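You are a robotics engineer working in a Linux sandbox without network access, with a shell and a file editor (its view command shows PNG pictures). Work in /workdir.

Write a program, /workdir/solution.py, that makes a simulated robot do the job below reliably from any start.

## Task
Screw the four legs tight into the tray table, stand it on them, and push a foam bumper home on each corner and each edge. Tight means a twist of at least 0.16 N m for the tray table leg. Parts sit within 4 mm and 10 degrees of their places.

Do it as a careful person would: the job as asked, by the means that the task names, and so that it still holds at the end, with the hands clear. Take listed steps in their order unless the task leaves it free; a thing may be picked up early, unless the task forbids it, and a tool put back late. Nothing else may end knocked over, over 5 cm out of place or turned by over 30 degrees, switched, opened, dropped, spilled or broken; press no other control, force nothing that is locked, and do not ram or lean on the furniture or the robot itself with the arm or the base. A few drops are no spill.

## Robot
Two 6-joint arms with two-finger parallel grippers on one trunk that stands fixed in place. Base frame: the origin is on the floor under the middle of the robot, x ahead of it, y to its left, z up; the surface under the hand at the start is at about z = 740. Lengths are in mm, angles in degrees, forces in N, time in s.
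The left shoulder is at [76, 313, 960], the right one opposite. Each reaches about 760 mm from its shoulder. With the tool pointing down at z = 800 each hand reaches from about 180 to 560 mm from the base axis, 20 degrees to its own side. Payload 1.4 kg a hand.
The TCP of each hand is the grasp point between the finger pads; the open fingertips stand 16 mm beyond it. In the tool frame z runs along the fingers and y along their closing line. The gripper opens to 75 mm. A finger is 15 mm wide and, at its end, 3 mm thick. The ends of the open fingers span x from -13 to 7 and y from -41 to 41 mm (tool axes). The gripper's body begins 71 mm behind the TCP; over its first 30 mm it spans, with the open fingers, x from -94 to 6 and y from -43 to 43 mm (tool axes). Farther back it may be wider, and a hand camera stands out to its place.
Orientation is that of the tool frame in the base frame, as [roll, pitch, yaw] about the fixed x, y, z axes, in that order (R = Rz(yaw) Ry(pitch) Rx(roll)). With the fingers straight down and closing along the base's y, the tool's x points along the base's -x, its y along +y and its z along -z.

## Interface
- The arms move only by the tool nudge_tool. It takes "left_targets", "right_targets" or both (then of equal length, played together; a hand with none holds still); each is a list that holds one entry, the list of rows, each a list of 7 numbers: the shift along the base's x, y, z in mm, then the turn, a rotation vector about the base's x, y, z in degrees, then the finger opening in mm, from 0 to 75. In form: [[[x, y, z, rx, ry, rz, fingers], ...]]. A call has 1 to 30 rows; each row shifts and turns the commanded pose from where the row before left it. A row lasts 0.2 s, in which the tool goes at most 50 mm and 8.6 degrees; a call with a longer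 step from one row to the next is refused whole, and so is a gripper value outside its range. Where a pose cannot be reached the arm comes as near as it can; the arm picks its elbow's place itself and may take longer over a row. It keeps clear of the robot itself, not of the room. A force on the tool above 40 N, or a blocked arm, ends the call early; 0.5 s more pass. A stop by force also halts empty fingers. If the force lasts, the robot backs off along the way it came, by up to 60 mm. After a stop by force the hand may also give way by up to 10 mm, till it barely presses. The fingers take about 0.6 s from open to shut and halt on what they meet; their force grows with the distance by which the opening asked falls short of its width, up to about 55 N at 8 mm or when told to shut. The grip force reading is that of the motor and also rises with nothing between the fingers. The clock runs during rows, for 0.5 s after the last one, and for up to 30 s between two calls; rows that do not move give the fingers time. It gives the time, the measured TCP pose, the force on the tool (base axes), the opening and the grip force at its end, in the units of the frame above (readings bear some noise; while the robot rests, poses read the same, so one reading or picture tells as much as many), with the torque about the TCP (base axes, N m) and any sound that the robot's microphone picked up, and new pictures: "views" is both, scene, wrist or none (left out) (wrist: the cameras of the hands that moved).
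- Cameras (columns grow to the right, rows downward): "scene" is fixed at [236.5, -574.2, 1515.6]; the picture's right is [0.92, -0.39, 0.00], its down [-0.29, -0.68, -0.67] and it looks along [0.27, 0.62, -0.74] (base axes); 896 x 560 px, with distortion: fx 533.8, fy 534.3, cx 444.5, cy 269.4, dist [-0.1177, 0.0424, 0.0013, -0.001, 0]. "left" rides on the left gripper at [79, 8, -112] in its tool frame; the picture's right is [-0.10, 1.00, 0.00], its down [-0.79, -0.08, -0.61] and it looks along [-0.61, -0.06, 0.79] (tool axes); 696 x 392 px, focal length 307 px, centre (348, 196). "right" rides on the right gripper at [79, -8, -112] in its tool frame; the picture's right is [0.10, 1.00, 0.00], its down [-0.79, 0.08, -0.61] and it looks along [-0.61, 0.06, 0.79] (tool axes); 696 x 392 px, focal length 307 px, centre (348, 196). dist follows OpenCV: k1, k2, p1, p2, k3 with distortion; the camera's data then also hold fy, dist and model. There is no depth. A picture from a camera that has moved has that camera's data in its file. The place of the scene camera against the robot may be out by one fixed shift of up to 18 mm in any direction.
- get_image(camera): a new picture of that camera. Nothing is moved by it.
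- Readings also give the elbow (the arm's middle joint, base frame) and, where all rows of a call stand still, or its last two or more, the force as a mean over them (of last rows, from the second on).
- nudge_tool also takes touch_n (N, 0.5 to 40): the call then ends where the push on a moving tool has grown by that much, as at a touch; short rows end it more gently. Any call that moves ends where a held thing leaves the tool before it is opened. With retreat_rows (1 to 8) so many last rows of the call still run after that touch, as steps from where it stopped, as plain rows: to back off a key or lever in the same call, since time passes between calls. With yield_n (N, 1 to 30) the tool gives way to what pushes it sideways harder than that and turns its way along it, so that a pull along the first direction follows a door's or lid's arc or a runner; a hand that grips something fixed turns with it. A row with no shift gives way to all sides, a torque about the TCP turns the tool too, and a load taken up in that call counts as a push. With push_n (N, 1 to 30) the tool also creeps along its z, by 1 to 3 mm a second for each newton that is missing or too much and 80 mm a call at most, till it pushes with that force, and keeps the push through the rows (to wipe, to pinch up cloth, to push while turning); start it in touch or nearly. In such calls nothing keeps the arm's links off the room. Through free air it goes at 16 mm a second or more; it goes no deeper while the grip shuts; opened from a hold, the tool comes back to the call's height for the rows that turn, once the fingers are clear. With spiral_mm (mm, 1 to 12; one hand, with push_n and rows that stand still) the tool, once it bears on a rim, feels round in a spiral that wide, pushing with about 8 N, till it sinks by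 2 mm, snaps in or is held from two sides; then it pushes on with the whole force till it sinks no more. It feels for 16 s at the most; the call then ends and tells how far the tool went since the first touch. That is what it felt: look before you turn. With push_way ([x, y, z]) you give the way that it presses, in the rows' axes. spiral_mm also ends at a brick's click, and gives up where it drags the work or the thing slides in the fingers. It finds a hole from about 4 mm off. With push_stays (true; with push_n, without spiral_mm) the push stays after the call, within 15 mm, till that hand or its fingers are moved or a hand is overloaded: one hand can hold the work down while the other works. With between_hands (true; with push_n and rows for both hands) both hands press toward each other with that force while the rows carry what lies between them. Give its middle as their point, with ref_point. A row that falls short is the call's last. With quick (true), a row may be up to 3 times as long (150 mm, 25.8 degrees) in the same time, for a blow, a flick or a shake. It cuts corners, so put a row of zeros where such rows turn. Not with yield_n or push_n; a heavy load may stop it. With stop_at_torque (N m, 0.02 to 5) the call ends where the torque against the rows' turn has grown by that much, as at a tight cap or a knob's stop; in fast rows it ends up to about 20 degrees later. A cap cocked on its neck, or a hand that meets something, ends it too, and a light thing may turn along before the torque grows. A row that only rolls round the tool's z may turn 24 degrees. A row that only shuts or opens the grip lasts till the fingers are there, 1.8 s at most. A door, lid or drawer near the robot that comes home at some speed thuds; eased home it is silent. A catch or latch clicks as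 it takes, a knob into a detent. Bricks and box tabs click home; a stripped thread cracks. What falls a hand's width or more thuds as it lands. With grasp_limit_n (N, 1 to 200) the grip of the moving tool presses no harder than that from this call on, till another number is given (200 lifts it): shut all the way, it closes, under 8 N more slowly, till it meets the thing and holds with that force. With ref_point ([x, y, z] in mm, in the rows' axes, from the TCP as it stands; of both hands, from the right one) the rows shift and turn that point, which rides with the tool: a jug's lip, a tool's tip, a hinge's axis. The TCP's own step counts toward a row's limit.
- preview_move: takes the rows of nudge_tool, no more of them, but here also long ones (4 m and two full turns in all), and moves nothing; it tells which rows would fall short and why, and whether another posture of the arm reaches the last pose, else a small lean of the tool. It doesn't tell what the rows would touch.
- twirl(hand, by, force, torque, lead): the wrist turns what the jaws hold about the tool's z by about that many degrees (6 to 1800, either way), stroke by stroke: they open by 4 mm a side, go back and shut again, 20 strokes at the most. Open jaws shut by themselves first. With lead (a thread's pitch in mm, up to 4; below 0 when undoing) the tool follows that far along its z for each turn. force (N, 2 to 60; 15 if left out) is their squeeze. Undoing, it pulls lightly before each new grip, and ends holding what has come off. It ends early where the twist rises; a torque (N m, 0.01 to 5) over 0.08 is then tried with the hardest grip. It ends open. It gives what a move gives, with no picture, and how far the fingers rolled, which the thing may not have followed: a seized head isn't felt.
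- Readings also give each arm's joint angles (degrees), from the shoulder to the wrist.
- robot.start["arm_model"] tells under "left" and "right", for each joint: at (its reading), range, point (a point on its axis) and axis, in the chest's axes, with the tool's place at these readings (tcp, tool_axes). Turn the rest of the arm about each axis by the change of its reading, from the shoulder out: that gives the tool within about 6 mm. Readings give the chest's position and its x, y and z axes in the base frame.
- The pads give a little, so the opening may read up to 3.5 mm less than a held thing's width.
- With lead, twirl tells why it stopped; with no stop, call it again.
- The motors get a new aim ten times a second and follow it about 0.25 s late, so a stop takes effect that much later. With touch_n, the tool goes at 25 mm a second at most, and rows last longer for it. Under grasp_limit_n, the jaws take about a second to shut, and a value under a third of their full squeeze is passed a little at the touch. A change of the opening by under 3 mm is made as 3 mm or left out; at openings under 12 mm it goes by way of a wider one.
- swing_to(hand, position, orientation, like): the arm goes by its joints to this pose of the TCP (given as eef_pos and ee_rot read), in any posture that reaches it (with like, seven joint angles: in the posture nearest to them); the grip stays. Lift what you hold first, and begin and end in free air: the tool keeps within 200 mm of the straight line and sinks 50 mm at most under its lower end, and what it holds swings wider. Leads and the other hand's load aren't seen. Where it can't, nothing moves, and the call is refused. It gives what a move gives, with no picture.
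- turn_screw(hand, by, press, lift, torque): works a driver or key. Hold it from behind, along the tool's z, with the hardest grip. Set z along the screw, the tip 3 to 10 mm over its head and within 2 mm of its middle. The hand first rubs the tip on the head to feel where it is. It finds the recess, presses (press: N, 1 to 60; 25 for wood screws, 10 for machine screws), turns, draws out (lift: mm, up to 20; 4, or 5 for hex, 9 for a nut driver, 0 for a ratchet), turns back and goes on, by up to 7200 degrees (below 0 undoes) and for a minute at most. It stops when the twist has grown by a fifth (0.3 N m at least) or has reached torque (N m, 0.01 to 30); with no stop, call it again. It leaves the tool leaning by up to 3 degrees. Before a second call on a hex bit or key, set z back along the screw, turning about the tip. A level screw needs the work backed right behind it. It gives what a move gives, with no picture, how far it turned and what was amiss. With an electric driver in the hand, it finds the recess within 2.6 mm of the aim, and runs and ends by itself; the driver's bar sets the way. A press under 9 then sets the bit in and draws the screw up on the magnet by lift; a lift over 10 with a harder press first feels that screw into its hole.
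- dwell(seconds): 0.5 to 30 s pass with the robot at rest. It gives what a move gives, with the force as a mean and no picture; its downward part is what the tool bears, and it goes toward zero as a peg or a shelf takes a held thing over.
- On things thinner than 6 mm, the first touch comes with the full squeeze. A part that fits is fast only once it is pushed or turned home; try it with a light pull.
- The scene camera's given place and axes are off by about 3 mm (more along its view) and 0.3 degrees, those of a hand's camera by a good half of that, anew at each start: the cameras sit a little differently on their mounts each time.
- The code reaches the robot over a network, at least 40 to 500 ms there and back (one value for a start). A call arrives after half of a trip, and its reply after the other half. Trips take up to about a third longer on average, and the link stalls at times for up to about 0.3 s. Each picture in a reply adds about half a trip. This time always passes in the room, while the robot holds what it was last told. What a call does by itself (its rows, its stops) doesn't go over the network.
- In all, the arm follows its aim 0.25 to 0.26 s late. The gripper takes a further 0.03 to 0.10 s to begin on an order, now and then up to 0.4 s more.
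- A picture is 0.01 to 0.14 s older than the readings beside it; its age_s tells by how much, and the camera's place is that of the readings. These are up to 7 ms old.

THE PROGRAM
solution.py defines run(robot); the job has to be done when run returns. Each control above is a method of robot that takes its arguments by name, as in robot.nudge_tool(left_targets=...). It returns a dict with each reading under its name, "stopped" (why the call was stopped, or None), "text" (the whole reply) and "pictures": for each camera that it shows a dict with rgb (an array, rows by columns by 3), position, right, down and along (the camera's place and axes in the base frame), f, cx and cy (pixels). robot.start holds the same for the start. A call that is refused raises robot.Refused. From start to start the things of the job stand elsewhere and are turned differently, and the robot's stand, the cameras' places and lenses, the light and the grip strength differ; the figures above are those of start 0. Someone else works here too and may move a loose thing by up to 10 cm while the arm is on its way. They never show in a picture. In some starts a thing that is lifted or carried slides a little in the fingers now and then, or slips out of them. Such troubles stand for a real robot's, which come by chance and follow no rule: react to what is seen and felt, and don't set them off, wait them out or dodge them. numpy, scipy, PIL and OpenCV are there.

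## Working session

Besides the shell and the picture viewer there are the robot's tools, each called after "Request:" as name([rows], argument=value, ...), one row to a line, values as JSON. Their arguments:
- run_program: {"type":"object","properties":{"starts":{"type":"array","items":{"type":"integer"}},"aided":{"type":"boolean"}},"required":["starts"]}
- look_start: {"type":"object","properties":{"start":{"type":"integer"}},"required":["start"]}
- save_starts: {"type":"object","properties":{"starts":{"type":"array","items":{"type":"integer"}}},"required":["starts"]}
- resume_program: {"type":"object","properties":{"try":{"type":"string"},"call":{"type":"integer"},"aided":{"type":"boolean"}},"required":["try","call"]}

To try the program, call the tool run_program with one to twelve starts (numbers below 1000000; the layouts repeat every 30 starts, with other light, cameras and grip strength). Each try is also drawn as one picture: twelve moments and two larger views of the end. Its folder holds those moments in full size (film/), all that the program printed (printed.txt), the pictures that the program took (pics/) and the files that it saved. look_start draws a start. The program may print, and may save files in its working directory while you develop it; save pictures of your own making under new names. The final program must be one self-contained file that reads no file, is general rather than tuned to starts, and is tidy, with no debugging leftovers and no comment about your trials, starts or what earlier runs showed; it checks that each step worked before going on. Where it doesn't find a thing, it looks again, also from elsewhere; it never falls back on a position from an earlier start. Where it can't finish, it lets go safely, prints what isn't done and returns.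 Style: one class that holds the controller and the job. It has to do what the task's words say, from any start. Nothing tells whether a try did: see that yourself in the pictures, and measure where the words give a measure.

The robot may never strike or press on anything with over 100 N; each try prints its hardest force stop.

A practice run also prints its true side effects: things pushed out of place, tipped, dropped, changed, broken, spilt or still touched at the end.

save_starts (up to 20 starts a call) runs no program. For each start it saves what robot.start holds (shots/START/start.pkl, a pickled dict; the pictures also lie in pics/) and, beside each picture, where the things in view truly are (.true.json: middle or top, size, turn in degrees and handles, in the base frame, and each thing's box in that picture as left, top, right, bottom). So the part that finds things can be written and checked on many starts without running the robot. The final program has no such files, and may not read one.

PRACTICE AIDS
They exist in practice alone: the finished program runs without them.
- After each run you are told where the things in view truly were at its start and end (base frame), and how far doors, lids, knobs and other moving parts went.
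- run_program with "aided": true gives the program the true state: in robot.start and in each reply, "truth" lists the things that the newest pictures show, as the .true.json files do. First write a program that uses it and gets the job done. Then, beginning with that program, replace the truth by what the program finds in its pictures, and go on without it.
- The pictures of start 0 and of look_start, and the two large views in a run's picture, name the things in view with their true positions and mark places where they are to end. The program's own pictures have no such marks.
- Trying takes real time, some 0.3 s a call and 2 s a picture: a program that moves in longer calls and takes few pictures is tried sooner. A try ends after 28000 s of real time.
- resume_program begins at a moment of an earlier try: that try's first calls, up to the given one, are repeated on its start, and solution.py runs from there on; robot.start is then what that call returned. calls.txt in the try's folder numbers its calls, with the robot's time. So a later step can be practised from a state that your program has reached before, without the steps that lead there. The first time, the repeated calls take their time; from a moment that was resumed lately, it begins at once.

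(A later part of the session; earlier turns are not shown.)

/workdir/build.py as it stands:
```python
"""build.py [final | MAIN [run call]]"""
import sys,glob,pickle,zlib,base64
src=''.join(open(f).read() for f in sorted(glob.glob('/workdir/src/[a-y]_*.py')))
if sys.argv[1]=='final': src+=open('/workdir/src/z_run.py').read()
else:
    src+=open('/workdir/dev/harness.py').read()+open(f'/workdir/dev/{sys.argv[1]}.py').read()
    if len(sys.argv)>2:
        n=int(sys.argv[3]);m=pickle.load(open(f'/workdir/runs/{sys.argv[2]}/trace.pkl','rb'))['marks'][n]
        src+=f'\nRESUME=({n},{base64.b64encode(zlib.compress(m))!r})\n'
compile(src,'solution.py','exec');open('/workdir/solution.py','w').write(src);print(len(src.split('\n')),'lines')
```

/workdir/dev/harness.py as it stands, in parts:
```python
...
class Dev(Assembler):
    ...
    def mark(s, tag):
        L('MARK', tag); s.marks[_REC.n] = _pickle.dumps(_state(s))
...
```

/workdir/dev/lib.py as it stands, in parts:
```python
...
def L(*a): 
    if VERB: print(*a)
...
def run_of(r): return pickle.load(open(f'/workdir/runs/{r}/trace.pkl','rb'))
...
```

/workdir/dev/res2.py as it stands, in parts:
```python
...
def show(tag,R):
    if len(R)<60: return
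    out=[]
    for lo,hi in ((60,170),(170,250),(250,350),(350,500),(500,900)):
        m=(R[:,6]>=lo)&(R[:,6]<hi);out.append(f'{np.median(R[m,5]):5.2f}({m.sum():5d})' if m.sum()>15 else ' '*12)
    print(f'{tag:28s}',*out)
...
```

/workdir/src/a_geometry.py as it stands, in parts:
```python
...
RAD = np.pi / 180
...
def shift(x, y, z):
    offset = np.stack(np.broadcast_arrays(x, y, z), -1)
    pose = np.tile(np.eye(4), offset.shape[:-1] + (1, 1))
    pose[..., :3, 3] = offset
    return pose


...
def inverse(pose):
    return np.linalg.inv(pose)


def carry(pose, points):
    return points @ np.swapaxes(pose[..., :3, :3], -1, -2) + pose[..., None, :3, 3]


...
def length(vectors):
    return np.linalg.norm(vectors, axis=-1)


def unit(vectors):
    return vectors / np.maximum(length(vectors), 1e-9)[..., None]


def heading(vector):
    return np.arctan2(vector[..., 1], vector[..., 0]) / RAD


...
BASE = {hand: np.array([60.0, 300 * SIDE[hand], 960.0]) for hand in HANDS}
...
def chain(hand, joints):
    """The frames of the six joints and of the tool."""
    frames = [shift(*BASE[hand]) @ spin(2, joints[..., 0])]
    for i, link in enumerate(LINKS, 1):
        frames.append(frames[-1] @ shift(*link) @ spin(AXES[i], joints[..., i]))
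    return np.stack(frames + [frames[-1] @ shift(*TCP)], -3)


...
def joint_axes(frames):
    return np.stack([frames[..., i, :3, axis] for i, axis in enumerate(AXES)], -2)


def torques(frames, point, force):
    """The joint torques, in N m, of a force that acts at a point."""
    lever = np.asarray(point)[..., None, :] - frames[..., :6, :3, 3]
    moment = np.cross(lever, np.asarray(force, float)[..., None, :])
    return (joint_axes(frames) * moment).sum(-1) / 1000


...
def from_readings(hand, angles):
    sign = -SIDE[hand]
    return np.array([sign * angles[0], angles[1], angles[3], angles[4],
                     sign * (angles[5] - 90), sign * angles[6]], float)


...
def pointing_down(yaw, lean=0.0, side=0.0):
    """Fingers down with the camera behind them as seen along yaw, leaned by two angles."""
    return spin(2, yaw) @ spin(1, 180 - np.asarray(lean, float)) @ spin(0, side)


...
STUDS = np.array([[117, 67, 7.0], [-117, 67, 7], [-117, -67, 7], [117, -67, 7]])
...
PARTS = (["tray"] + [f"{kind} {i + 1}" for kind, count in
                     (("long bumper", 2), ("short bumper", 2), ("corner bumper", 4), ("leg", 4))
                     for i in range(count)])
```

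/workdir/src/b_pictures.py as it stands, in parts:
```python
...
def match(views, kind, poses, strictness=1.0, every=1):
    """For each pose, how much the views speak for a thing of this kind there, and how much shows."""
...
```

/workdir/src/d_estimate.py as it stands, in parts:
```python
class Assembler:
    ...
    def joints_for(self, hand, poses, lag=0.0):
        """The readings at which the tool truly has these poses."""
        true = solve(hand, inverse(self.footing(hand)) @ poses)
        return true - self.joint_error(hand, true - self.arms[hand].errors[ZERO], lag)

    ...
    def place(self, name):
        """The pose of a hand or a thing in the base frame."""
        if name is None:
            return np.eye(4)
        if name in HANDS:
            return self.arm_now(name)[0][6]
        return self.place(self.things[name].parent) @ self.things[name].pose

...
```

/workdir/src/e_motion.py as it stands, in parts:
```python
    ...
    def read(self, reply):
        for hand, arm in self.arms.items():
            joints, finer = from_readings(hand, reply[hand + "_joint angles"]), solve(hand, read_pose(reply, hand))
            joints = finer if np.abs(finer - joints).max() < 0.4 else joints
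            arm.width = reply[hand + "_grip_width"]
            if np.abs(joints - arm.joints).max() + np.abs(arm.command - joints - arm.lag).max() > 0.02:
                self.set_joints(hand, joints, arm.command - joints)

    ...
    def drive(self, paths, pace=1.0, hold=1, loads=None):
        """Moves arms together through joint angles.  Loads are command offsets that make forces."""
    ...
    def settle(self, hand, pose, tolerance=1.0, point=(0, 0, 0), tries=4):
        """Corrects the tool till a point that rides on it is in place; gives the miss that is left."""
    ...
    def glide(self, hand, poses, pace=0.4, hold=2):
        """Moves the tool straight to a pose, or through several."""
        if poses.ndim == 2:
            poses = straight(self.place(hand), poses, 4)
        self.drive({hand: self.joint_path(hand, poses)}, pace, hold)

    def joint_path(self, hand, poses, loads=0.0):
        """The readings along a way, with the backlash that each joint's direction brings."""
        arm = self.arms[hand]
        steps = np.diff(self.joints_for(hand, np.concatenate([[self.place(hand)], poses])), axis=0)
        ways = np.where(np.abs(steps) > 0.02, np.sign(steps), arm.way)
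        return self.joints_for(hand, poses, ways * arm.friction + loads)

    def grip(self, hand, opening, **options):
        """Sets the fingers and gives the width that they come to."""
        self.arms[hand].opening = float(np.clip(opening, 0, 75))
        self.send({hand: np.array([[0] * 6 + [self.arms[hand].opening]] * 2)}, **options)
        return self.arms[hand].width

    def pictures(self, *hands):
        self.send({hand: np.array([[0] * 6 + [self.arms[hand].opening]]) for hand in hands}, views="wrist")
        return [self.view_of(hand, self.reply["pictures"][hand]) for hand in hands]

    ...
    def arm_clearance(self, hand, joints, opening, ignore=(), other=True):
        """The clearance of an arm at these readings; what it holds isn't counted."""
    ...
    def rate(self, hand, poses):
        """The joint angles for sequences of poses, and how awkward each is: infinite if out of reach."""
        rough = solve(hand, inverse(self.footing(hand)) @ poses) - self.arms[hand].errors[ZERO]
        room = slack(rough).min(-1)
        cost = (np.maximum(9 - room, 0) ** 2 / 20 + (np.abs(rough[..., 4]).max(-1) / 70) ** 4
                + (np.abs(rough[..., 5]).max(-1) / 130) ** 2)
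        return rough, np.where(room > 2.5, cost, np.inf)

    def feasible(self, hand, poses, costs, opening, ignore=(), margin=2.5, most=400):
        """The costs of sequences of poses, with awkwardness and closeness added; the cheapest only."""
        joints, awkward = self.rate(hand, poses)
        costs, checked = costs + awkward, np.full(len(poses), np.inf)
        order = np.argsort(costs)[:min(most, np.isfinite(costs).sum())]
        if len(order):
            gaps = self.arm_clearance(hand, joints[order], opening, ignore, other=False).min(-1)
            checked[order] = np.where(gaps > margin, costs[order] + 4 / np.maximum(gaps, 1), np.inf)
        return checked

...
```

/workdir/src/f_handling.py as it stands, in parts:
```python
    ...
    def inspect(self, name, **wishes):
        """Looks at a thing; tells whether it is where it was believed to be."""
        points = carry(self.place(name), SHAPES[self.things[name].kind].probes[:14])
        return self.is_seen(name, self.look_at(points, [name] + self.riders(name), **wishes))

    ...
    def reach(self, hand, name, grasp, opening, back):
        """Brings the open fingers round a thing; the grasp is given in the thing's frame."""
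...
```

```bash
cd /workdir; grep -v -e MARK -e '  grip' runs/012_start22/log.txt | cut -c1-260; python3 - <<'EOF'
import pickle
d=pickle.load(open('runs/012_start22/trace.pkl','rb'))
print(d['calls'][-2]['truth'][:3]); print(d['calls'][-4]['text'])
EOF
```

```text
[43 144] open p [  1.   -2.7 107.2] F [1.8, -0.6, 1.1] [ 1.  5. -1.] lag [-0.3 -0.8  0.9 -0.9 -0.5  0.7] q6 87 [([362.0, 13.0, 760.0], -90.0, 0), ([294.0, 129.0, 830.0], -104.0, 0)]
[44 145]   look left innov 0.4 0.09 le4:395/0.56/0.41
[47 156]   look left innov 0.7 0.03 let:99/0.44/0.17
[47 156] back p [  0.9   1.1 105.6] F [1.1, -1.8, -1.3] [-1.  4. -4.] lag [ 0.3 -1.3  0.7 -0.7 -0.  -0.3] q6 -94 [([362.0, 13.0, 760.0], -90.0, 0), ([294.0, 129.0, 830.0], -104.0, 0)]
[48 158] shut p [  0.5   1.6 105.4] F [-0.1, -2.2, -0.1] [-6. -5.  0.] lag [ 0.3 -1.3  0.6 -0.7 -0.  -0.4] q6 -93 [([362.0, 13.0, 760.0], -90.0, 0), ([294.0, 129.0, 830.0], -104.0, 0)]
[50 166] turned p [  0.2  -1.  105.2] F [2.6, -0.6, -0.7] [ 1.  9. -5.] lag [-0.5 -1.6  0.5 -0.6 -0.3 -1.2] q6 90 [([362.0, 13.0, 760.0], -90.0, 0), ([294.0, 130.0, 829.0], 54.0, 0)]
[51 168] open p [  0.3  -1.  106. ] F [1.5, -0.8, -0.6] [-1.  5. -4.] lag [-0.5 -1.3  0.4 -0.5 -0.3 -0.7] q6 90 [([362.0, 13.0, 760.0], -90.0, 0), ([294.0, 130.0, 829.0], 54.0, 0)]
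[53 177] back p [ -0.7  -0.2 109.6] F [1.4, -1.1, -0.2] [3. 1. 3.] lag [ 0.4 -1.1  0.5 -0.7 -0.4 -0.2] q6 -93 [([362.0, 13.0, 760.0], -90.0, 0), ([294.0, 130.0, 829.0], 54.0, 0)]
[54 179] shut p [ -0.4  -0.1 109.6] F [1.3, -2.5, 1.1] [ 1.  6. -2.] lag [ 0.4 -1.   0.4 -0.5 -0.4 -0.2] q6 -93 [([362.0, 13.0, 760.0], -90.0, 0), ([294.0, 130.0, 829.0], 54.0, 0)]
[55 186] turned p [  2.2   1.2 108.8] F [2.3, -1.0, 1.3] [ 5. 13.  2.] lag [-0.7 -1.2  0.7 -1.   0.3 -0.1] q6 89 [([362.0, 13.0, 760.0], -90.0, 0), ([294.0, 130.0, 828.0], -147.0, 0)]
[56 187] open p [  1.6  -0.1 108.5] F [2.2, -0.9, 0.3] [ 4.  1. -2.] lag [-0.5 -1.2  0.6 -0.7  0.2 -0. ] q6 89 [([362.0, 13.0, 760.0], -90.0, 0), ([294.0, 130.0, 828.0], -147.0, 0)]
[58 196] back p [  1.9   1.4 109.4] F [1.6, -1.5, 1.0] [ 7.  0. -2.] lag [ 0.3 -1.2  0.6 -0.6  0.1 -0.1] q6 -93 [([362.0, 13.0, 760.0], -90.0, 0), ([294.0, 130.0, 828.0], -147.0, 0)]
[59 198] shut p [  0.9   2.2 109.1] F [1.3, -1.4, -0.6] [ 5.  0. -2.] lag [ 0.2 -1.1  0.4 -0.7  0.1 -0.1] q6 -93 [([362.0, 13.0, 760.0], -90.0, 0), ([294.0, 130.0, 828.0], -147.0, 0)]
[60 205] turned p [  0.2  -0.7 108.3] F [2.8, -1.3, 1.0] [ 3. 16.  2.] lag [-0.6 -1.1  0.5 -0.6 -0.1 -0.2] q6 89 [([362.0, 13.0, 760.0], -90.0, 0), ([294.0, 130.0, 827.0], 11.0, 0)]
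[61 207] open p [ -0.4  -1.2 108.2] F [1.7, -0.1, -0.8] [ 0.  5. -3.] lag [-0.4 -1.   0.4 -0.6 -0.1 -0.3] q6 89 [([362.0, 13.0, 760.0], -90.0, 0), ([294.0, 130.0, 827.0], 11.0, 0)]
[64 216]   look left innov 0.3 0.09 let:106/0.34/0.14
[64 216] back p [ -1.2  -0.5 111. ] F [1.7, -2.5, 0.4] [-4.  1.  0.] lag [ 0.4 -1.   0.6 -0.8 -0.3 -0.1] q6 -93 [([362.0, 13.0, 760.0], -90.0, 0), ([294.0, 130.0, 827.0], 11.0, 0)]
[65 219] shut p [ -1.   -0.5 111.1] F [2.1, -2.0, 0.8] [10. 24. -4.] lag [ 0.4 -0.9  0.5 -0.6 -0.2 -0.1] q6 -93 [([362.0, 13.0, 760.0], -90.0, 0), ([294.0, 130.0, 827.0], 11.0, 0)]
[66 226] turned p [  2.2   1.3 110. ] F [3.7, -1.3, 1.9] [ 9. 16.  3.] lag [-0.7 -0.9  0.7 -1.   0.4 -0.1] q6 89 [([362.0, 13.0, 760.0], -90.0, 0), ([294.0, 130.0, 827.0], 170.0, 0)]
[67 227] open p [  1.4   1.  109.9] F [0.6, -0.1, 0.2] [4. 4. 0.] lag [-0.6 -0.8  0.6 -1.   0.4 -0.2] q6 89 [([362.0, 13.0, 760.0], -90.0, 0), ([294.0, 130.0, 827.0], 170.0, 0)]
[69 236] back p [  0.9   2.5 109.7] F [1.6, -1.3, 0.2] [2. 4. 3.] lag [ 0.3 -1.   0.5 -0.7  0.3 -0.3] q6 -93 [([362.0, 13.0, 760.0], -90.0, 0), ([294.0, 130.0, 827.0], 170.0, 0)]
[70 238] shut p [  0.9   2.5 109.5] F [1.2, -1.3, 0.3] [ 3.  0. -1.] lag [ 0.3 -1.   0.5 -0.7  0.3 -0.3] q6 -93 [([362.0, 13.0, 760.0], -90.0, 0), ([294.0, 130.0, 827.0], 170.0, 0)]
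[71 245] turned p [  0.   -0.5 108.7] F [2.9, -2.0, 1.1] [11. 14.  5.] lag [-0.6 -0.9  0.5 -0.8  0.1 -0.2] q6 89 [([362.0, 13.0, 760.0], -90.0, 0), ([294.0, 130.0, 826.0], -32.0, 0)]
[72 246] open p [ -0.2  -0.8 108.4] F [1.8, -0.6, -0.3] [ 1. -1. -1.] lag [-0.6 -0.8  0.4 -0.7 -0.  -0.2] q6 89 [([362.0, 13.0, 760.0], -90.0, 0), ([294.0, 130.0, 826.0], -32.0, 0)]
[74 255] back p [ -0.9  -1.  110.3] F [1.2, -1.5, -0.2] [ 3. -2.  0.] lag [ 0.5 -1.   0.6 -0.8 -0.1 -0. ] q6 -93 [([362.0, 13.0, 760.0], -90.0, 0), ([294.0, 130.0, 826.0], -32.0, 0)]
[75 257] shut p [ -0.7  -0.7 110.3] F [0.4, -1.3, 0.2] [ 0. -1. -1.] lag [ 0.4 -1.   0.5 -0.8 -0.2 -0.1] q6 -93 [([362.0, 13.0, 760.0], -90.0, 0), ([294.0, 130.0, 826.0], -32.0, 0)]
[76 264] turned p [  2.2   1.5 109.4] F [2.6, -0.9, 0.2] [ 7. 17.  2.] lag [-0.7 -0.7  0.4 -0.7  0.7 -0.2] q6 89 [([362.0, 13.0, 760.0], -90.0, 0), ([294.0, 130.0, 825.0], 127.0, 0)]
[77 266] open p [  1.    0.1 109.2] F [0.7, -1.1, 0.1] [ 2.  2. -2.] lag [-0.4 -0.8  0.4 -0.7  0.6 -0.1] q6 89 [([362.0, 13.0, 760.0], -90.0, 0), ([294.0, 130.0, 825.0], 127.0, 0)]
[80 275]   look left innov 0.5 0.08 let:102/0.46/0.22
[80 275] back p [ -0.1   1.2 110.6] F [1.5, -0.5, 0.4] [4. 1. 2.] lag [ 0.4 -0.8  0.4 -0.8  0.3  0.1] q6 -93 [([362.0, 13.0, 760.0], -90.0, 0), ([294.0, 130.0, 825.0], 127.0, 0)]
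[81 278] shut p [ -0.    1.4 110.5] F [1.5, -1.5, 0.3] [2. 2. 3.] lag [ 0.3 -0.8  0.4 -0.8  0.2  0.1] q6 -93 [([362.0, 13.0, 760.0], -90.0, 0), ([294.0, 130.0, 825.0], 127.0, 0)]
[82 287] STOPPED stopped in row 23 (left hand): the torque grew by the amount asked; the commanded pose is now the measured one
[83 288] turned p [  0.9  -0.7 107.1] F [-0.8, 0.7, -0.2] [ -2.  -6. -25.] lag [ 0.  -0.   0.1  0.  -0.   0.5] q6 40 [([362.0, 14.0, 760.0], -90.0, 0), ([294.0, 130.0, 825.0], 92.0, 0)]
[84 290] open p [  0.9  -0.7 107.1] F [-0.9, 0.5, -1.0] [-3.  2.  2.] lag [ 0.  -0.   0.1  0.  -0.   0.5] q6 40 [([362.0, 14.0, 760.0], -90.0, 0), ([294.0, 130.0, 825.0], 92.0, 0)]
[85 291]   look left innov 0.8 0.17 let:107/0.40/0.12
[{'name': 'tray table top', 'centre': [362.0, 14.0, 760.0], 'size': [330.0, 230.0, 28.0], 'yaw': -90.0, 'tilt': 0, 'foot_top_z': [746.0, 774.0]}, {'name': 'tray table leg', 'centre': [498.0, 287.0, 761.0], 'size': [32.0, 32.0, 130.0], 'yaw': 95.0, 'tilt': 91, 'foot_top_z': [741.0, 782.0]}, {'name': 'tray table leg', 'centre': [468.0, 377.0, 762.0], 'size': [32.0, 32.0, 130.0], 'yaw': -97.0, 'tilt': 91, 'foot_top_z': [742.0, 781.0]}]
time: 287.2
left_eef_pos: [289.0, 110.1, 873.1]
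left_ee_rot: [176.7, 5.3, 94.5]
left_ft_force: [-0.8, 0.7, -0.2]
left_ft_torque: [-0.02, -0.06, -0.25]
left_grip_width: 28.4
left_finger_force: 17.3
left_joint angles: [44.6, 11.7, 0.0, 116.1, 46.2, 89.0, -40.7]
left_elbow: [112.0, 247.9, 1219.0]
right_eef_pos: [463.9, -266.5, 951.9]
right_ee_rot: [177.1, 40.8, 95.8]
right_ft_force: [0.0, 0.7, 0.5]
right_ft_torque: [-0.01, 0.01, 0.0]
right_grip_width: 0.0
right_finger_force: 41.8
right_joint angles: [15.5, 31.1, 0.0, 74.1, 79.5, 130.7, 100.4]
right_elbow: [210.9, -258.1, 1186.1]
left joints allow a turn about the tool's z of: [80.0, -160.0]
chest position: [0.1, 0.0, 960.2]
chest axes: [[1.0, 0.0, 0.0], [0.0, 1.0, 0.0], [0.0, 0.0, 1.0]]
stopped in row 23 (left hand): the torque grew by the amount asked; the commanded pose is now the measured one
```

```bash
cd /workdir; cat > dev/m_p4.py <<'EOF'
def main(a):
    h='left';arm=a.arms[h]
    S=carry(a.place('tray'),STUDS); k=np.argmin(length(S-BASE[h]))
    def tr(): return [(t['centre'],t['yaw'],t['tilt']) for t in a.reply.get('truth',[]) if 'leg' in t['name'] and t['centre'][2]>800 or 'top' in t['name']]
    rep=lambda t: L(t,'F',a.reply[h+'_ft_force'],np.array(a.reply[h+'_ft_torque'])*100,'lag',arm.lag,'q6',round(arm.joints[5],1),'g',a.reply[h+'_finger_force'],tr())
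    def goal(roll,dz=0):
        s=carry(a.place('tray'),STUDS)[k]
        return shift(*s+[0,0,130-22+dz])@pointing_down(heading(s-BASE[h])+np.asarray(roll))
    r=100
    def step(d):
        nonlocal r
        a.drive({h:a.joint_path(h,goal(np.linspace(r,r-d,4)[1:]))},0.6,1,loads={h:0}); r-=d; rep(r)
    for d in (15,5,5,5,5,5,5,5,10,20): step(d)
    for f in (30,45,200):
        a.grip(h,0,grasp_limit_n=f); rep(f)
        for d in (3,3,3,3,5,10): step(d)
EOF
python3 dev/sim.py m_p4 012_start22:81; python3 build.py m_p4 012_start22 81
```

```text
== 012_start22:81 calls 31 pics 0 t 43 cpu 0
1520 lines
```

Request:
resume_program(try="012_start22", call=81, aided=true)

```text
start 22: the program ran to its end; ended at 331 s after 31 calls; force stops 0; side effects: tray top is still touched; tray leg3 is still touched; picture: runs/013_start22/film.png
truly, at the start (base frame, mm): tray table top middle [360.0, 10.0, 760.0], turned -90.0 degrees; tray table leg middle [498.0, 287.0, 761.0], turned 95.0 degrees; tray table leg middle [468.0, 377.0, 761.0], turned -96.0 degrees; tray table leg middle [446.0, 215.0, 811.0], turned 16.0 degrees; tray table leg middle [507.0, 191.0, 762.0], turned -177.0 degrees; corner bumper middle [321.0, 244.0, 762.0], turned 45.0 degrees; corner bumper middle [321.0, 344.0, 762.0], turned 45.0 degrees; corner bumper middle [231.0, 244.0, 762.0], turned 45.0 degrees; corner bumper middle [231.0, 344.0, 762.0], turned 45.0 degrees; long edge bumper middle [360.0, -211.0, 762.0], turned 0.0 degrees; short edge bumper middle [280.0, -336.0, 762.0], turned 0.0 degrees; long edge bumper middle [360.0, -273.0, 762.0], turned 0.0 degrees; short edge bumper middle [440.0, -336.0, 762.0], turned 0.0 degrees; work board middle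 [360.0, 10.0, 743.0], turned -90.0 degrees; tray table leaflet middle [710.0, 101.0, 873.0], turned -87.0 degrees
truly, at the end (base frame, mm): tray table top middle [265.0, -3.0, 760.0], turned -132.0 degrees; tray table leg middle [498.0, 287.0, 761.0], turned 95.0 degrees; tray table leg middle [468.0, 377.0, 762.0], turned -97.0 degrees; tray table leg middle [293.0, 129.0, 825.0], turned 50.0 degrees; tray table leg middle [507.0, 190.0, 762.0], turned -177.0 degrees; corner bumper middle [321.0, 244.0, 762.0], turned 45.0 degrees; corner bumper middle [321.0, 344.0, 762.0], turned 45.0 degrees; corner bumper middle [231.0, 244.0, 762.0], turned 45.0 degrees; corner bumper middle [231.0, 344.0, 762.0], turned 45.0 degrees; long edge bumper middle [360.0, -238.0, 761.0], turned 0.0 degrees; short edge bumper middle [280.0, -336.0, 762.0], turned 0.0 degrees; long edge bumper middle [360.0, -273.0, 762.0], turned 0.0 degrees; short edge bumper middle [440.0, -336.0, 762.0], turned 0.0 degrees; work board middle [360.0, 10.0, 743.0], turned -90.0 degrees; tray table leaflet middle [710.0, 101.0, 873.0], turned -87.0 degrees
calls 112 time 330.8 cpu 1 wall 104
```

```bash
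cd /workdir; grep -v -e MARK -e '  grip' runs/013_start22/log.txt | cut -c1-260
```

```text
[82 280] 85 F [-1.7, 2.0, 4.8] [  0. -10.  10.] lag [-0.8  2.1 -0.6 -0.3 -0.   0.8] q6 -78.2 g 16.6 [([362.0, 13.0, 760.0], -90.0, 0), ([294.0, 130.0, 825.0], 112.0, 0)]
[83 282] 80 F [-1.8, 2.1, 3.2] [ -1. -11.  18.] lag [-0.9  2.1 -0.6 -0.4  0.5  1.3] q6 -73.8 g 16.4 [([362.0, 13.0, 760.0], -90.0, 0), ([294.0, 130.0, 825.0], 108.0, 0)]
[84 284] 75 F [-2.2, 2.1, 4.4] [ -3. -11.  21.] lag [-1.   2.  -0.6 -0.3  0.5  1.5] q6 -69.3 g 16.3 [([362.0, 13.0, 760.0], -90.0, 0), ([294.0, 130.0, 825.0], 104.0, 0)]
[85 285] 70 F [-0.9, 2.6, 4.5] [ 4. -3. 28.] lag [-1.   1.9 -0.6 -0.3  0.3  1.7] q6 -64.7 g 16.7 [([362.0, 13.0, 760.0], -90.0, 0), ([294.0, 130.0, 825.0], 102.0, 0)]
[86 287] 65 F [-1.1, 3.2, 4.0] [-1. -2. 19.] lag [-1.   1.9 -0.7 -0.2  0.2  1.5] q6 -59.9 g 16.6 [([362.0, 13.0, 760.0], -90.0, 0), ([294.0, 130.0, 825.0], 102.0, 0)]
[87 289] 60 F [-0.9, 1.8, 3.9] [-4. -2. 20.] lag [-0.9  1.9 -0.7 -0.1  0.2  1.3] q6 -55.1 g 16.8 [([362.0, 13.0, 760.0], -90.0, 0), ([294.0, 130.0, 825.0], 102.0, 0)]
[88 291] 55 F [-0.2, 2.3, 4.0] [-4. -4. 23.] lag [-0.9  1.9 -0.8 -0.1  0.3  1.9] q6 -51.2 g 16.4 [([362.0, 13.0, 760.0], -90.0, 0), ([294.0, 130.0, 825.0], 101.0, 0)]
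[89 293] 50 F [-1.7, 2.1, 2.4] [ 0. -6. 30.] lag [-1.   1.9 -0.8 -0.2  0.2  2.1] q6 -46.9 g 17.5 [([362.0, 13.0, 760.0], -90.0, 0), ([294.0, 130.0, 825.0], 98.0, 0)]
[90 295] 40 F [-1.1, 1.6, 2.9] [-2. -4. 27.] lag [-0.9  1.8 -0.7 -0.3  0.3  1.9] q6 -37.8 g 17.5 [([362.0, 13.0, 760.0], -90.0, 0), ([294.0, 130.0, 825.0], 92.0, 0)]
[91 297] 20 F [-2.2, 2.3, 2.9] [ 0. -4. 25.] lag [-1.   1.8 -0.8 -0.2  0.2  1.8] q6 -20.2 g 17.5 [([362.0, 13.0, 760.0], -90.0, 0), ([294.0, 130.0, 825.0], 92.0, 0)]
[92 298] 30 F [-2.3, 2.4, 1.7] [ 0.  0. 25.] lag [-1.   1.8 -0.8 -0.2  0.2  1.8] q6 -20.2 g 26.8 [([362.0, 13.0, 760.0], -90.0, 0), ([294.0, 130.0, 825.0], 92.0, 0)]
[93 300] 17 F [-0.7, 2.6, 2.6] [ 2. 13. 43.] lag [-1.1  1.9 -0.8 -0.2  0.3  2.8] q6 -18.6 g 27.5 [([362.0, 13.0, 760.0], -90.0, 0), ([294.0, 130.0, 825.0], 92.0, 0)]
[94 301] 14 F [-1.1, 2.4, 2.1] [ 0.  4. 43.] lag [-1.1  2.  -1.  -0.   0.5  2.9] q6 -16.1 g 27.3 [([362.0, 13.0, 760.0], -90.0, 0), ([294.0, 130.0, 825.0], 92.0, 0)]
[95 303] 11 F [-1.2, 2.8, 2.3] [ 3. -2. 41.] lag [-0.9  1.8 -0.8 -0.3  0.5  2.7] q6 -13.3 g 27.7 [([362.0, 13.0, 760.0], -90.0, 0), ([294.0, 130.0, 825.0], 92.0, 0)]
[96 304] 8 F [-0.8, 2.1, 1.5] [-4.  4. 38.] lag [-1.   1.7 -0.7 -0.2  0.5  2.6] q6 -10.6 g 27.0 [([362.0, 13.0, 760.0], -90.0, 0), ([294.0, 130.0, 825.0], 92.0, 0)]
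[97 306] 3 F [0.1, 2.1, 3.0] [ 1.  7. 38.] lag [-1.   1.7 -0.7  0.1  0.5  2.6] q6 -6.4 g 25.8 [([362.0, 13.0, 760.0], -90.0, 0), ([294.0, 130.0, 825.0], 92.0, 0)]
[98 308] -7 F [3.1, -1.6, 2.1] [-1.  6. 50.] lag [-1.1 -0.9  0.6 -0.1  0.6  3.3] q6 1.5 g 26.8 [([362.0, 13.0, 760.0], -90.0, 0), ([294.0, 130.0, 825.0], 92.0, 0)]
[99 310] 45 F [3.1, -0.3, 0.0] [-1. 10. 55.] lag [-1.1 -0.9  0.6 -0.1  0.6  3.2] q6 1.6 g 44.8 [([362.0, 13.0, 760.0], -90.0, 0), ([294.0, 130.0, 825.0], 92.0, 0)]
[100 311] -10 F [3.0, -1.2, 0.3] [-3. 12. 72.] lag [-1.2 -0.9  0.5 -0.1  0.7  4.7] q6 2.8 g 45.0 [([358.0, 11.0, 760.0], -91.0, 0), ([293.0, 130.0, 825.0], 91.0, 0)]
[101 313] -13 F [1.6, -0.1, 0.6] [  2. -15.  60.] lag [-0.8 -0.8  0.3 -0.1  0.6  3.9] q6 6.1 g 44.3 [([348.0, 6.0, 760.0], -95.0, 0), ([292.0, 129.0, 825.0], 86.0, 0)]
[102 314] -16 F [1.2, 0.0, 0.0] [-2. -6. 51.] lag [-0.9 -0.8  0.4 -0.7  0.6  3.2] q6 9.4 g 44.5 [([341.0, 3.0, 760.0], -99.0, 0), ([292.0, 129.0, 825.0], 83.0, 0)]
[103 316] -19 F [1.6, 0.1, 0.5] [ -4. -12.  50.] lag [-0.9 -0.8  0.5 -0.8  0.7  3.5] q6 11.7 g 45.6 [([335.0, 1.0, 760.0], -101.0, 0), ([292.0, 129.0, 825.0], 80.0, 0)]
[104 317] -24 F [2.3, -2.1, 1.3] [ 1. -4. 52.] lag [-0.8 -0.9  0.6 -0.8  0.7  3.5] q6 16.0 g 44.9 [([323.0, -2.0, 760.0], -106.0, 0), ([292.0, 129.0, 825.0], 75.0, 0)]
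[105 319] -34 F [1.8, -0.7, 0.8] [ 8.  1. 59.] lag [-0.8 -1.   0.7 -0.9  0.7  3.7] q6 24.5 g 44.6 [([301.0, -6.0, 760.0], -116.0, 0), ([292.0, 129.0, 825.0], 65.0, 0)]
[106 321] 200 F [2.5, -2.3, 1.6] [ 2.  3. 58.] lag [-0.8 -1.   0.7 -0.9  0.7  3.7] q6 24.5 g 45.4 [([301.0, -6.0, 760.0], -116.0, 0), ([292.0, 129.0, 825.0], 65.0, 0)]
[107 322] -37 F [2.4, -0.4, 0.7] [  4. -10.  51.] lag [-0.7 -1.   0.7 -0.9  0.7  3.4] q6 27.4 g 44.7 [([293.0, -6.0, 760.0], -120.0, 0), ([292.0, 129.0, 825.0], 62.0, 0)]
[108 324] -40 F [2.6, -0.8, 0.2] [  4. -17.  46.] lag [-0.7 -0.9  0.6 -0.8  0.7  3.4] q6 30.0 g 44.4 [([285.0, -6.0, 760.0], -122.0, 0), ([292.0, 129.0, 825.0], 59.0, 0)]
[109 325] -43 F [2.3, -1.4, 1.0] [ 8.  4. 53.] lag [-0.8 -1.1  0.7 -0.8  0.7  3.2] q6 32.9 g 45.0 [([279.0, -5.0, 760.0], -125.0, 0), ([293.0, 129.0, 825.0], 56.0, 0)]
[110 326] -46 F [1.9, -1.7, 0.2] [11. -6. 42.] lag [-0.7 -0.9  0.6 -0.7  0.7  3. ] q6 35.8 g 44.8 [([271.0, -4.0, 760.0], -129.0, 0), ([292.0, 129.0, 825.0], 53.0, 0)]
[111 328] -51 F [3.2, -2.5, 1.3] [27. 47. 71.] lag [-0.9 -0.9  0.6 -0.6  0.6  4.6] q6 38.6 g 45.5 [([265.0, -3.0, 760.0], -132.0, 0), ([292.0, 129.0, 825.0], 50.0, 0)]
[112 331] -61 F [2.8, -0.2, -0.5] [  7. -16.  63.] lag [-1.1 -0.9  0.5 -0.7  0.8  3.9] q6 48.2 g 55.3 [([265.0, -3.0, 760.0], -132.0, 0), ([293.0, 129.0, 825.0], 50.0, 0)]
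```

```bash
cd /workdir; cat > dev/m_p5.py <<'EOF'
def main(a):
    h='left';arm=a.arms[h]
    def tr(c): return min([(t['centre'],t['yaw'],t['tilt']) for t in a.reply.get('truth',[]) if 'leg' in t['name']] or [((0,0,0),)],key=lambda t:length(np.array(t[0])-c))
    name=min([n for n in PARTS if n.startswith('leg')],key=lambda n:length(a.place(n)[:2,3]-[468,377]))
    a.inspect(name,hands=[h]); P=a.place(name); L(P[:3,3],P[:3,2])
    c=(P@shift(0,0,47))[:3,3]; c[2]=746+18.5
    yaws=heading(P[:3,2])+np.array([0,180.])
    G=shift(*c)@pointing_down(yaws)
    cost=a.feasible(h,G[:,None]@shift(0,0,np.array([0,-45])),0*yaws,50,[name],margin=-1); L(cost)
    pose=a.reach(h,name,inverse(P)@G[np.argmin(cost)],50,45)
    a.settle(h,pose,1.0); a.show('at',h); a.mark('around')
    rep=lambda t: L(t,'p',a.place(h)[:3,3],'w',arm.width,'g',a.reply[h+'_finger_force'],tr(a.place(h)[:3,3]))
    a.grip(h,0,grasp_limit_n=4); rep('shut'); a.things[name].lost=True
    d=-unit(a.place(name)[:3,2]*[1,1,0])
    for t in (20,45,70,90):
        a.glide(h,shift(*(d*112*(1-np.cos(t*RAD))+Z*(100*np.sin(t*RAD))))@pose,0.4); rep(t)
    a.glide(h,shift(0,0,25)@a.place(h),0.4); rep('up'); a.pictures(h)
    for f in (3,2,1.5,1):
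        a.grip(h,0,grasp_limit_n=f); rep(f)
    a.pictures(h)
EOF
python3 dev/sim.py m_p5 010_start22:12 -v | cut -c1-200 | tail -20; python3 build.py m_p5 010_start22 12
```

```text
[inf inf]
  settle left 0.16 calls 1
at left p [418.1 384.1 764.6] q [  15.8   26.3  125.2   22.6    0.8 -157.4] lag [-0.5  1.1  0.5 -0.1 -0.7 40.4] F [0, 0, 0] [0, 0, 0] w 50
MARK around
  grip left 0 -> 0.0 [0, 0, 0]
shut p [418.1 384.1 764.6] w 0.0 g [0, 0, 0] ((0, 0, 0),)
20 p [424.9 385.9 798.8] w 0.0 g [0, 0, 0] ((0, 0, 0),)
45 p [450.9 384.2 835.3] w 0.0 g [0, 0, 0] ((0, 0, 0),)
70 p [491.7 381.8 858.6] w 0.0 g [0, 0, 0] ((0, 0, 0),)
90 p [529.9 379.6 864.6] w 0.0 g [0, 0, 0] ((0, 0, 0),)
up p [530.2 379.3 889.7] w 0.0 g [0, 0, 0] ((0, 0, 0),)
Traceback (most recent call last):
  File "/workdir/dev/sim.py", line 39, in <module>
    try: main(a)
         ~~~~^^^
  File "<string>", line 17, in main
  File "<string>", line 1184, in pictures
TypeError: list indices must be integers or slices, not str

== 010_start22:12 calls 13 pics 2 t 25 cpu 0
1524 lines
```

```bash
cd /workdir; python3 - <<'EOF'
s=open('src/e_motion.py').read()
s=s.replace("""        joints, awkward = self.rate(hand, poses)
        costs, checked = costs + awkward, np.full(len(poses), np.inf)
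""","""        costs, checked = costs + self.rate(hand, poses)[1], np.full(len(poses), np.inf)
""").replace("""            gaps = self.arm_clearance(hand, joints[order], opening, ignore, other=False).min(-1)
""","""            joints = self.joints_for(hand, poses[order])
            gaps = self.arm_clearance(hand, joints, opening, ignore, other=False).min(-1)
""")
open('src/e_motion.py','w').write(s)
EOF
python3 dev/sim.py m_p5 010_start22:12 -v | cut -c1-200 | head -5; python3 build.py m_p5 010_start22 12
```

```text
[465.1 381.3 761.7] [-1.   0.1 -0. ]
[inf 1.4]
  settle left 0.22 calls 0
at left p [418.1 384.3 764.6] q [ 11.5  39.5 101.2  33.1   0.8  15.7] lag [-0.5  1.1  0.5 -0.1 -0.7 -0.4] F [0, 0, 0] [0, 0, 0] w 50
MARK around
1524 lines
```

Request:
resume_program(try="010_start22", call=12, aided=true)

```text
start 22: the program ran to its end; ended at 76 s after 21 calls; force stops 0; side effects: tray leg2 is still touched; picture: runs/014_start22/film.png
truly, at the start (base frame, mm): tray table top middle [360.0, 10.0, 760.0], turned -90.0 degrees; tray table leg middle [498.0, 287.0, 761.0], turned 95.0 degrees; tray table leg middle [468.0, 377.0, 761.0], turned -96.0 degrees; tray table leg middle [446.0, 215.0, 811.0], turned 16.0 degrees; tray table leg middle [507.0, 191.0, 762.0], turned -177.0 degrees; corner bumper middle [321.0, 244.0, 762.0], turned 45.0 degrees; corner bumper middle [321.0, 344.0, 762.0], turned 45.0 degrees; corner bumper middle [231.0, 244.0, 762.0], turned 45.0 degrees; corner bumper middle [231.0, 344.0, 762.0], turned 45.0 degrees; long edge bumper middle [360.0, -211.0, 762.0], turned 0.0 degrees; short edge bumper middle [280.0, -336.0, 762.0], turned 0.0 degrees; long edge bumper middle [360.0, -273.0,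 762.0], turned 0.0 degrees; short edge bumper middle [440.0, -336.0, 762.0], turned 0.0 degrees; work board middle [360.0, 10.0, 743.0], turned -90.0 degrees; tray table leaflet middle [710.0, 101.0, 873.0], turned -87.0 degrees
truly, at the end (base frame, mm): tray table top middle [360.0, 10.0, 760.0], turned -90.0 degrees; tray table leg middle [498.0, 287.0, 761.0], turned 95.0 degrees; tray table leg middle [589.0, 371.0, 877.0], turned -66.0 degrees; tray table leg middle [446.0, 215.0, 811.0], turned 16.0 degrees; tray table leg middle [507.0, 191.0, 762.0], turned -177.0 degrees; corner bumper middle [321.0, 244.0, 762.0], turned 45.0 degrees; corner bumper middle [321.0, 344.0, 762.0], turned 45.0 degrees; corner bumper middle [231.0, 244.0, 762.0], turned 45.0 degrees; corner bumper middle [231.0, 344.0, 762.0], turned 45.0 degrees; long edge bumper middle [360.0, -211.0, 762.0], turned 0.0 degrees; short edge bumper middle [280.0, -336.0, 762.0], turned 0.0 degrees; long edge bumper middle [360.0, -273.0, 762.0], turned 0.0 degrees; short edge bumper middle [440.0, -336.0, 762.0], turned 0.0 degrees; tray table leaflet middle [710.0, 101.0, 873.0], turned -87.0 degrees; work board middle [360.0, 10.0, 743.0], turned -90.0 degrees
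calls 33 time 75.5 cpu 1 wall 37
```

```bash
cd /workdir; cut -c1-260 runs/014_start22/log.txt
```

```text
[14 37]   look left innov 2.2 0.41 
[14 37] [465.2 381.  761.8] [-1.   0.1 -0. ]
[14 37] [inf 1.4]
[16 43]   look left innov 4.2 0.68 let:100/0.35/0.21
[21 52]   settle left 1.15 calls 4
[21 52] at left p [419.4 382.5 764.9] q [ 11.7  39.9 100.8  33.5   1.2  15.6] lag [-0.1 -1.  -1.  -0.6 -0.2 -0.2] F [-0.5, -1.1, -0.6] [-0.02, 0.02, 0.02] w 49.7
[21 52] MARK around
[22 54]   grip left 0 -> 28.4 4.0
[22 54] shut p [419.8 382.6 765.2] w 28.4 g 4.0 ([468.0, 376.0, 761.0], -95.0, 90)
[23 57] 20 p [421.6 382.8 794.1] w 28.4 g 4.3 ([470.0, 376.0, 783.0], -45.0, 77)
[24 59] 45 p [451.5 382.4 835.7] w 28.4 g 4.3 ([499.0, 376.0, 827.0], -48.0, 78)
[25 62] 70 p [491.2 378.1 859.1] w 28.4 g 4.5 ([537.0, 372.0, 851.0], -47.0, 78)
[26 66] 90 p [530.1 375.8 864.2] w 28.4 g 4.3 ([570.0, 368.0, 856.0], -49.0, 79)
[27 68] up p [551.8 379.3 882.2] w 28.4 g 4.4 ([589.0, 371.0, 877.0], -66.0, 84)
[29 70]   grip left 0 -> 28.4 4.1
[29 70] 3 p [551.9 379.3 882.3] w 28.4 g 4.1 ([589.0, 371.0, 877.0], -66.0, 84)
[30 72]   grip left 0 -> 28.4 3.9
[30 72] 2 p [552.  379.3 882.3] w 28.4 g 3.9 ([589.0, 371.0, 877.0], -66.0, 84)
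[31 73]   grip left 0 -> 28.4 4.0
[31 73] 1.5 p [552.1 379.3 882.4] w 28.4 g 4.0 ([589.0, 371.0, 877.0], -66.0, 84)
[32 74]   grip left 0 -> 28.4 4.4
[32 74] 1 p [552.2 379.3 882.4] w 28.4 g 4.4 ([589.0, 371.0, 877.0], -66.0, 84)
[33 76] MARK end
```

```bash
cd /workdir; ls shots | tr '\n' ' '; ls shots/0 shots/0/pics; python3 - <<'EOF'
import json,glob,numpy as np
for s in range(30):
    T={}
    for f in glob.glob(f'shots/{s}/pics/*.true.json')+glob.glob(f'shots/{s}/*.true.json'):
        j=json.load(open(f)); j=j if isinstance(j,list) else j.get('things',j)
        for t in j: T[t['name'],tuple(t['centre'])]=t
    b=[t for t in T.values() if 'board' in t['name']][0]; tr=[t for t in T.values() if 'top' in t['name']][0]
    print(s,'B',b['centre'][:2],'T',tr['centre'][:2],tr['yaw'],'|',' '.join(f"({t['centre'][0]:.0f},{t['centre'][1]:.0f},{t['centre'][2]:.0f} y{t['yaw']:.0f} t{t['tilt']} r{min(np.hypot(t['centre'][0]-60,t['centre'][1]-y) for y in (300,-300)):.0f})" for t in T.values() if 'leg' in t['name']))
EOF
```

```text
0 1 10 11 12 13 14 15 16 17 18 19 2 20 21 22 23 24 25 26 27 28 29 3 4 5 6 7 8 9 shots/0:
pics
start.pkl

shots/0/pics:
000_left.json
000_left.png
000_left.true.json
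000_right.json
000_right.png
000_right.true.json
000_scene.json
000_scene.png
000_scene.true.json
0 B [460.0, 60.0] T [460.0, 60.0] -90.0 | (553,462,761 y-27 t91 r519) (754,419,756 y-5 t91 r704) (553,269,762 y-94 t91 r494) (571,352,762 y-36 t91 r514)
1 B [460.0, 10.0] T [453.0, 21.0] 175.0 | (632,401,761 y-175 t90 r581) (535,184,762 y158 t91 r489) (593,339,762 y146 t91 r534) (590,251,762 y-157 t91 r532)
2 B [360.0, -40.0] T [360.0, -40.0] -90.0 | (507,170,761 y173 t91 r466) (354,388,760 y-176 t96 r307) (462,328,762 y-57 t91 r403) (213,442,756 y-80 t91 r209)
3 B [460.0, -90.0] T [460.0, -90.0] -90.0 | (640,57,760 y95 t96 r629) (589,165,761 y168 t91 r546) (658,226,756 y86 t91 r603) (517,315,761 y-137 t91 r457)
4 B [410.0, 110.0] T [410.0, 110.0] -90.0 | (416,525,761 y175 t90 r421) (572,203,761 y-144 t91 r521) (583,89,761 y-133 t91 r564) (513,523,761 y102 t92 r505)
5 B [360.0, 60.0] T [360.0, 60.0] -90.0 | (406,440,761 y136 t91 r373) (580,20,756 y155 t91 r591) (405,385,811 y12 t0 r355) (482,381,762 y-148 t91 r430)
6 B [360.0, 110.0] T [360.0, 110.0] -90.0 | (547,486,760 y-76 t95 r521) (396,598,756 y-93 t91 r449) (555,151,759 y-17 t88 r517) (519,272,762 y-5 t91 r460)
7 B [410.0, -40.0] T [346.0, -53.0] 93.0 | (545,278,761 y106 t91 r485) (565,337,761 y99 t91 r506) (457,247,762 y-168 t91 r401) (435,388,760 y-176 t96 r385)
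8 B [360.0, 60.0] T [358.0, 12.0] 177.0 | (346,177,761 y-116 t91 r311) (517,385,761 y-56 t90 r465) (519,196,761 y-97 t92 r471) (422,359,762 y152 t91 r367)
9 B [460.0, -40.0] T [442.0, -51.0] 82.0 | (695,113,755 y164 t91 r662) (601,373,761 y-163 t91 r546) (710,46,756 y167 t91 r698) (621,272,761 y-117 t90 r562)
10 B [360.0, 110.0] T [310.0, 109.0] -90.0 | (524,506,761 y89 t90 r508) (401,413,761 y-168 t91 r359) (572,440,759 y54 t88 r531) (420,496,762 y-156 t91 r410)
11 B [360.0, 60.0] T [330.0, 56.0] 88.0 | (414,359,761 y100 t91 r359) (286,473,761 y174 t91 r285) (528,84,761 y151 t90 r515) (530,412,761 y-130 t90 r483)
12 B [460.0, 110.0] T [460.0, 110.0] -90.0 | (705,117,756 y165 t91 r670) (622,376,761 y169 t91 r567) (304,143,762 y-170 t91 r290) (424,537,760 y-8 t95 r434)
13 B [410.0, -40.0] T [410.0, -40.0] -90.0 | (614,121,758 y28 t88 r582) (477,355,761 y-67 t91 r421) (555,235,761 y-121 t91 r499) (575,33,761 y-139 t91 r580)
14 B [410.0, 110.0] T [444.0, 110.0] 0.0 | (509,292,761 y-69 t91 r449) (457,376,761 y-151 t91 r404) (468,522,761 y-64 t90 r464) (228,215,760 y-108 t83 r188)
15 B [460.0, -40.0] T [460.0, -40.0] -90.0 | (536,365,761 y-27 t90 r480) (627,124,761 y25 t91 r594) (630,190,761 y-150 t90 r581) (557,233,762 y142 t91 r501)
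16 B [360.0, -90.0] T [360.0, -90.0] -90.0 | (626,155,756 y143 t91 r584) (551,20,759 y24 t95 r565) (574,-80,757 y32 t93 r559) (605,79,779 y-38 t68 r588)
17 B [460.0, 60.0] T [471.0, 25.0] 9.0 | (753,330,756 y-32 t91 r694) (618,298,761 y67 t90 r558) (527,192,762 y-106 t91 r479) (388,192,762 y-87 t91 r345)
18 B [410.0, 60.0] T [410.0, 60.0] -90.0 | (248,129,761 y-32 t91 r254) (566,124,761 y166 t91 r536) (672,282,756 y163 t91 r612) (505,277,762 y-59 t91 r446)
19 B [510.0, -90.0] T [484.0, -111.0] 88.0 | (661,-21,762 y-68 t91 r663) (617,254,762 y-137 t91 r559) (649,88,762 y158 t91 r626) (578,155,762 y163 t91 r538)
20 B [360.0, 60.0] T [360.0, 60.0] -90.0 | (559,31,755 y-5 t91 r567) (511,285,761 y169 t91 r451) (575,162,756 y-26 t91 r533) (447,292,761 y18 t91 r387)
21 B [360.0, -40.0] T [313.0, -53.0] 86.0 | (400,380,761 y-134 t91 r349) (414,304,761 y-134 t91 r354) (537,220,761 y-91 t86 r484) (513,336,761 y120 t91 r454)
22 B [360.0, 10.0] T [360.0, 10.0] -90.0 | (498,287,761 y95 t91 r438) (468,377,761 y-96 t91 r415) (446,215,811 y16 t0 r395) (507,191,762 y-177 t91 r460)
23 B [360.0, -40.0] T [380.0, -65.0] -178.0 | (423,119,761 y-127 t91 r406) (421,289,761 y-137 t91 r361) (584,156,756 y161 t91 r543) (418,361,761 y-136 t91 r363)
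24 B [460.0, 10.0] T [460.0, 10.0] -90.0 | (609,-80,761 y169 t91 r591) (663,329,759 y66 t95 r604) (627,216,761 y154 t90 r573) (626,382,761 y-120 t90 r572)
25 B [460.0, 160.0] T [460.0, 160.0] -90.0 | (587,557,761 y-58 t91 r586) (658,495,756 y-94 t91 r629) (311,179,761 y-21 t91 r279) (678,321,755 y161 t91 r618)
26 B [460.0, 10.0] T [461.0, 20.0] -169.0 | (631,239,761 y-62 t91 r574) (635,308,761 y84 t92 r575) (615,398,761 y103 t90 r564) (524,385,762 y-170 t91 r472)
27 B [460.0, 60.0] T [460.0, 60.0] -90.0 | (641,461,760 y79 t96 r603) (566,469,761 y-52 t90 r533) (555,295,762 y-179 t91 r495) (633,100,761 y27 t92 r607)
28 B [360.0, 60.0] T [360.0, 60.0] -90.0 | (508,444,761 y108 t91 r471) (411,402,761 y154 t91 r366) (338,480,761 y-5 t85 r331) (551,352,759 y-105 t95 r494)
29 B [360.0, 60.0] T [390.0, 58.0] -93.0 | (471,365,761 y-75 t91 r416) (549,331,760 y-71 t87 r490) (453,297,761 y-106 t91 r393) (410,451,761 y-32 t91 r381)
```

```bash
cd /workdir; cat > dev/k1.py <<'EOF'
exec(open('/workdir/dev/lib.py').read())
import re
rows=[]
for r in sys.argv[1:]:
    d=run_of(r);C={c['n']:c for c in d['calls']}
    for line in open(f'runs/{r}/log.txt'):
        m=re.match(r'\[(\d+) .*lag \[([^\]]*)\]',line)
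        if not m: continue
        c=C.get(int(m[1]))
        if c is None: continue
        lag=np.array(m[2].split(),float);h='left';q=from_readings(h,c[h+'_joint angles']);f=chain(h,q)
        t=torques(f,f[6,:3,3],c[h+'_ft_force'])+joint_axes(f)@np.array(c[h+'_ft_torque']);rows.append(np.r_[lag,-t])
R=np.array(rows);np.set_printoptions(precision=3)
for j in range(6):
    A=np.c_[R[:,j],np.ones(len(R))];x=np.linalg.lstsq(A,R[:,6+j],rcond=None)[0];print(j+1,'kp',x[0]/RAD,'off',x[1],'res',np.std(A@x-R[:,6+j]),'range',R[:,j].min(),R[:,j].max())
EOF
python3 dev/k1.py 013_start22 012_start22 011_start22
```

```text
1 kp 36.033765958121215 off -0.010091802818710166 res 0.2133065980468535 range -1.2 0.5
2 kp 9.798444633672093 off 0.43244411324831983 res 0.3687980894859626 range -1.6 2.1
3 kp 32.12732419429576 off 0.42152612204881723 res 0.41897029556460996 range -1.3 1.2
4 kp -31.24352366186133 off -0.15207960525779782 res 0.3923058256336866 range -1.7 2.0
5 kp 10.088188438938623 off 0.04835621604448731 res 0.1436954332226989 range -1.5 0.8
6 kp 7.1858562398812085 off -0.007145506815243505 res 0.07532318163041005 range -1.2 4.7
```

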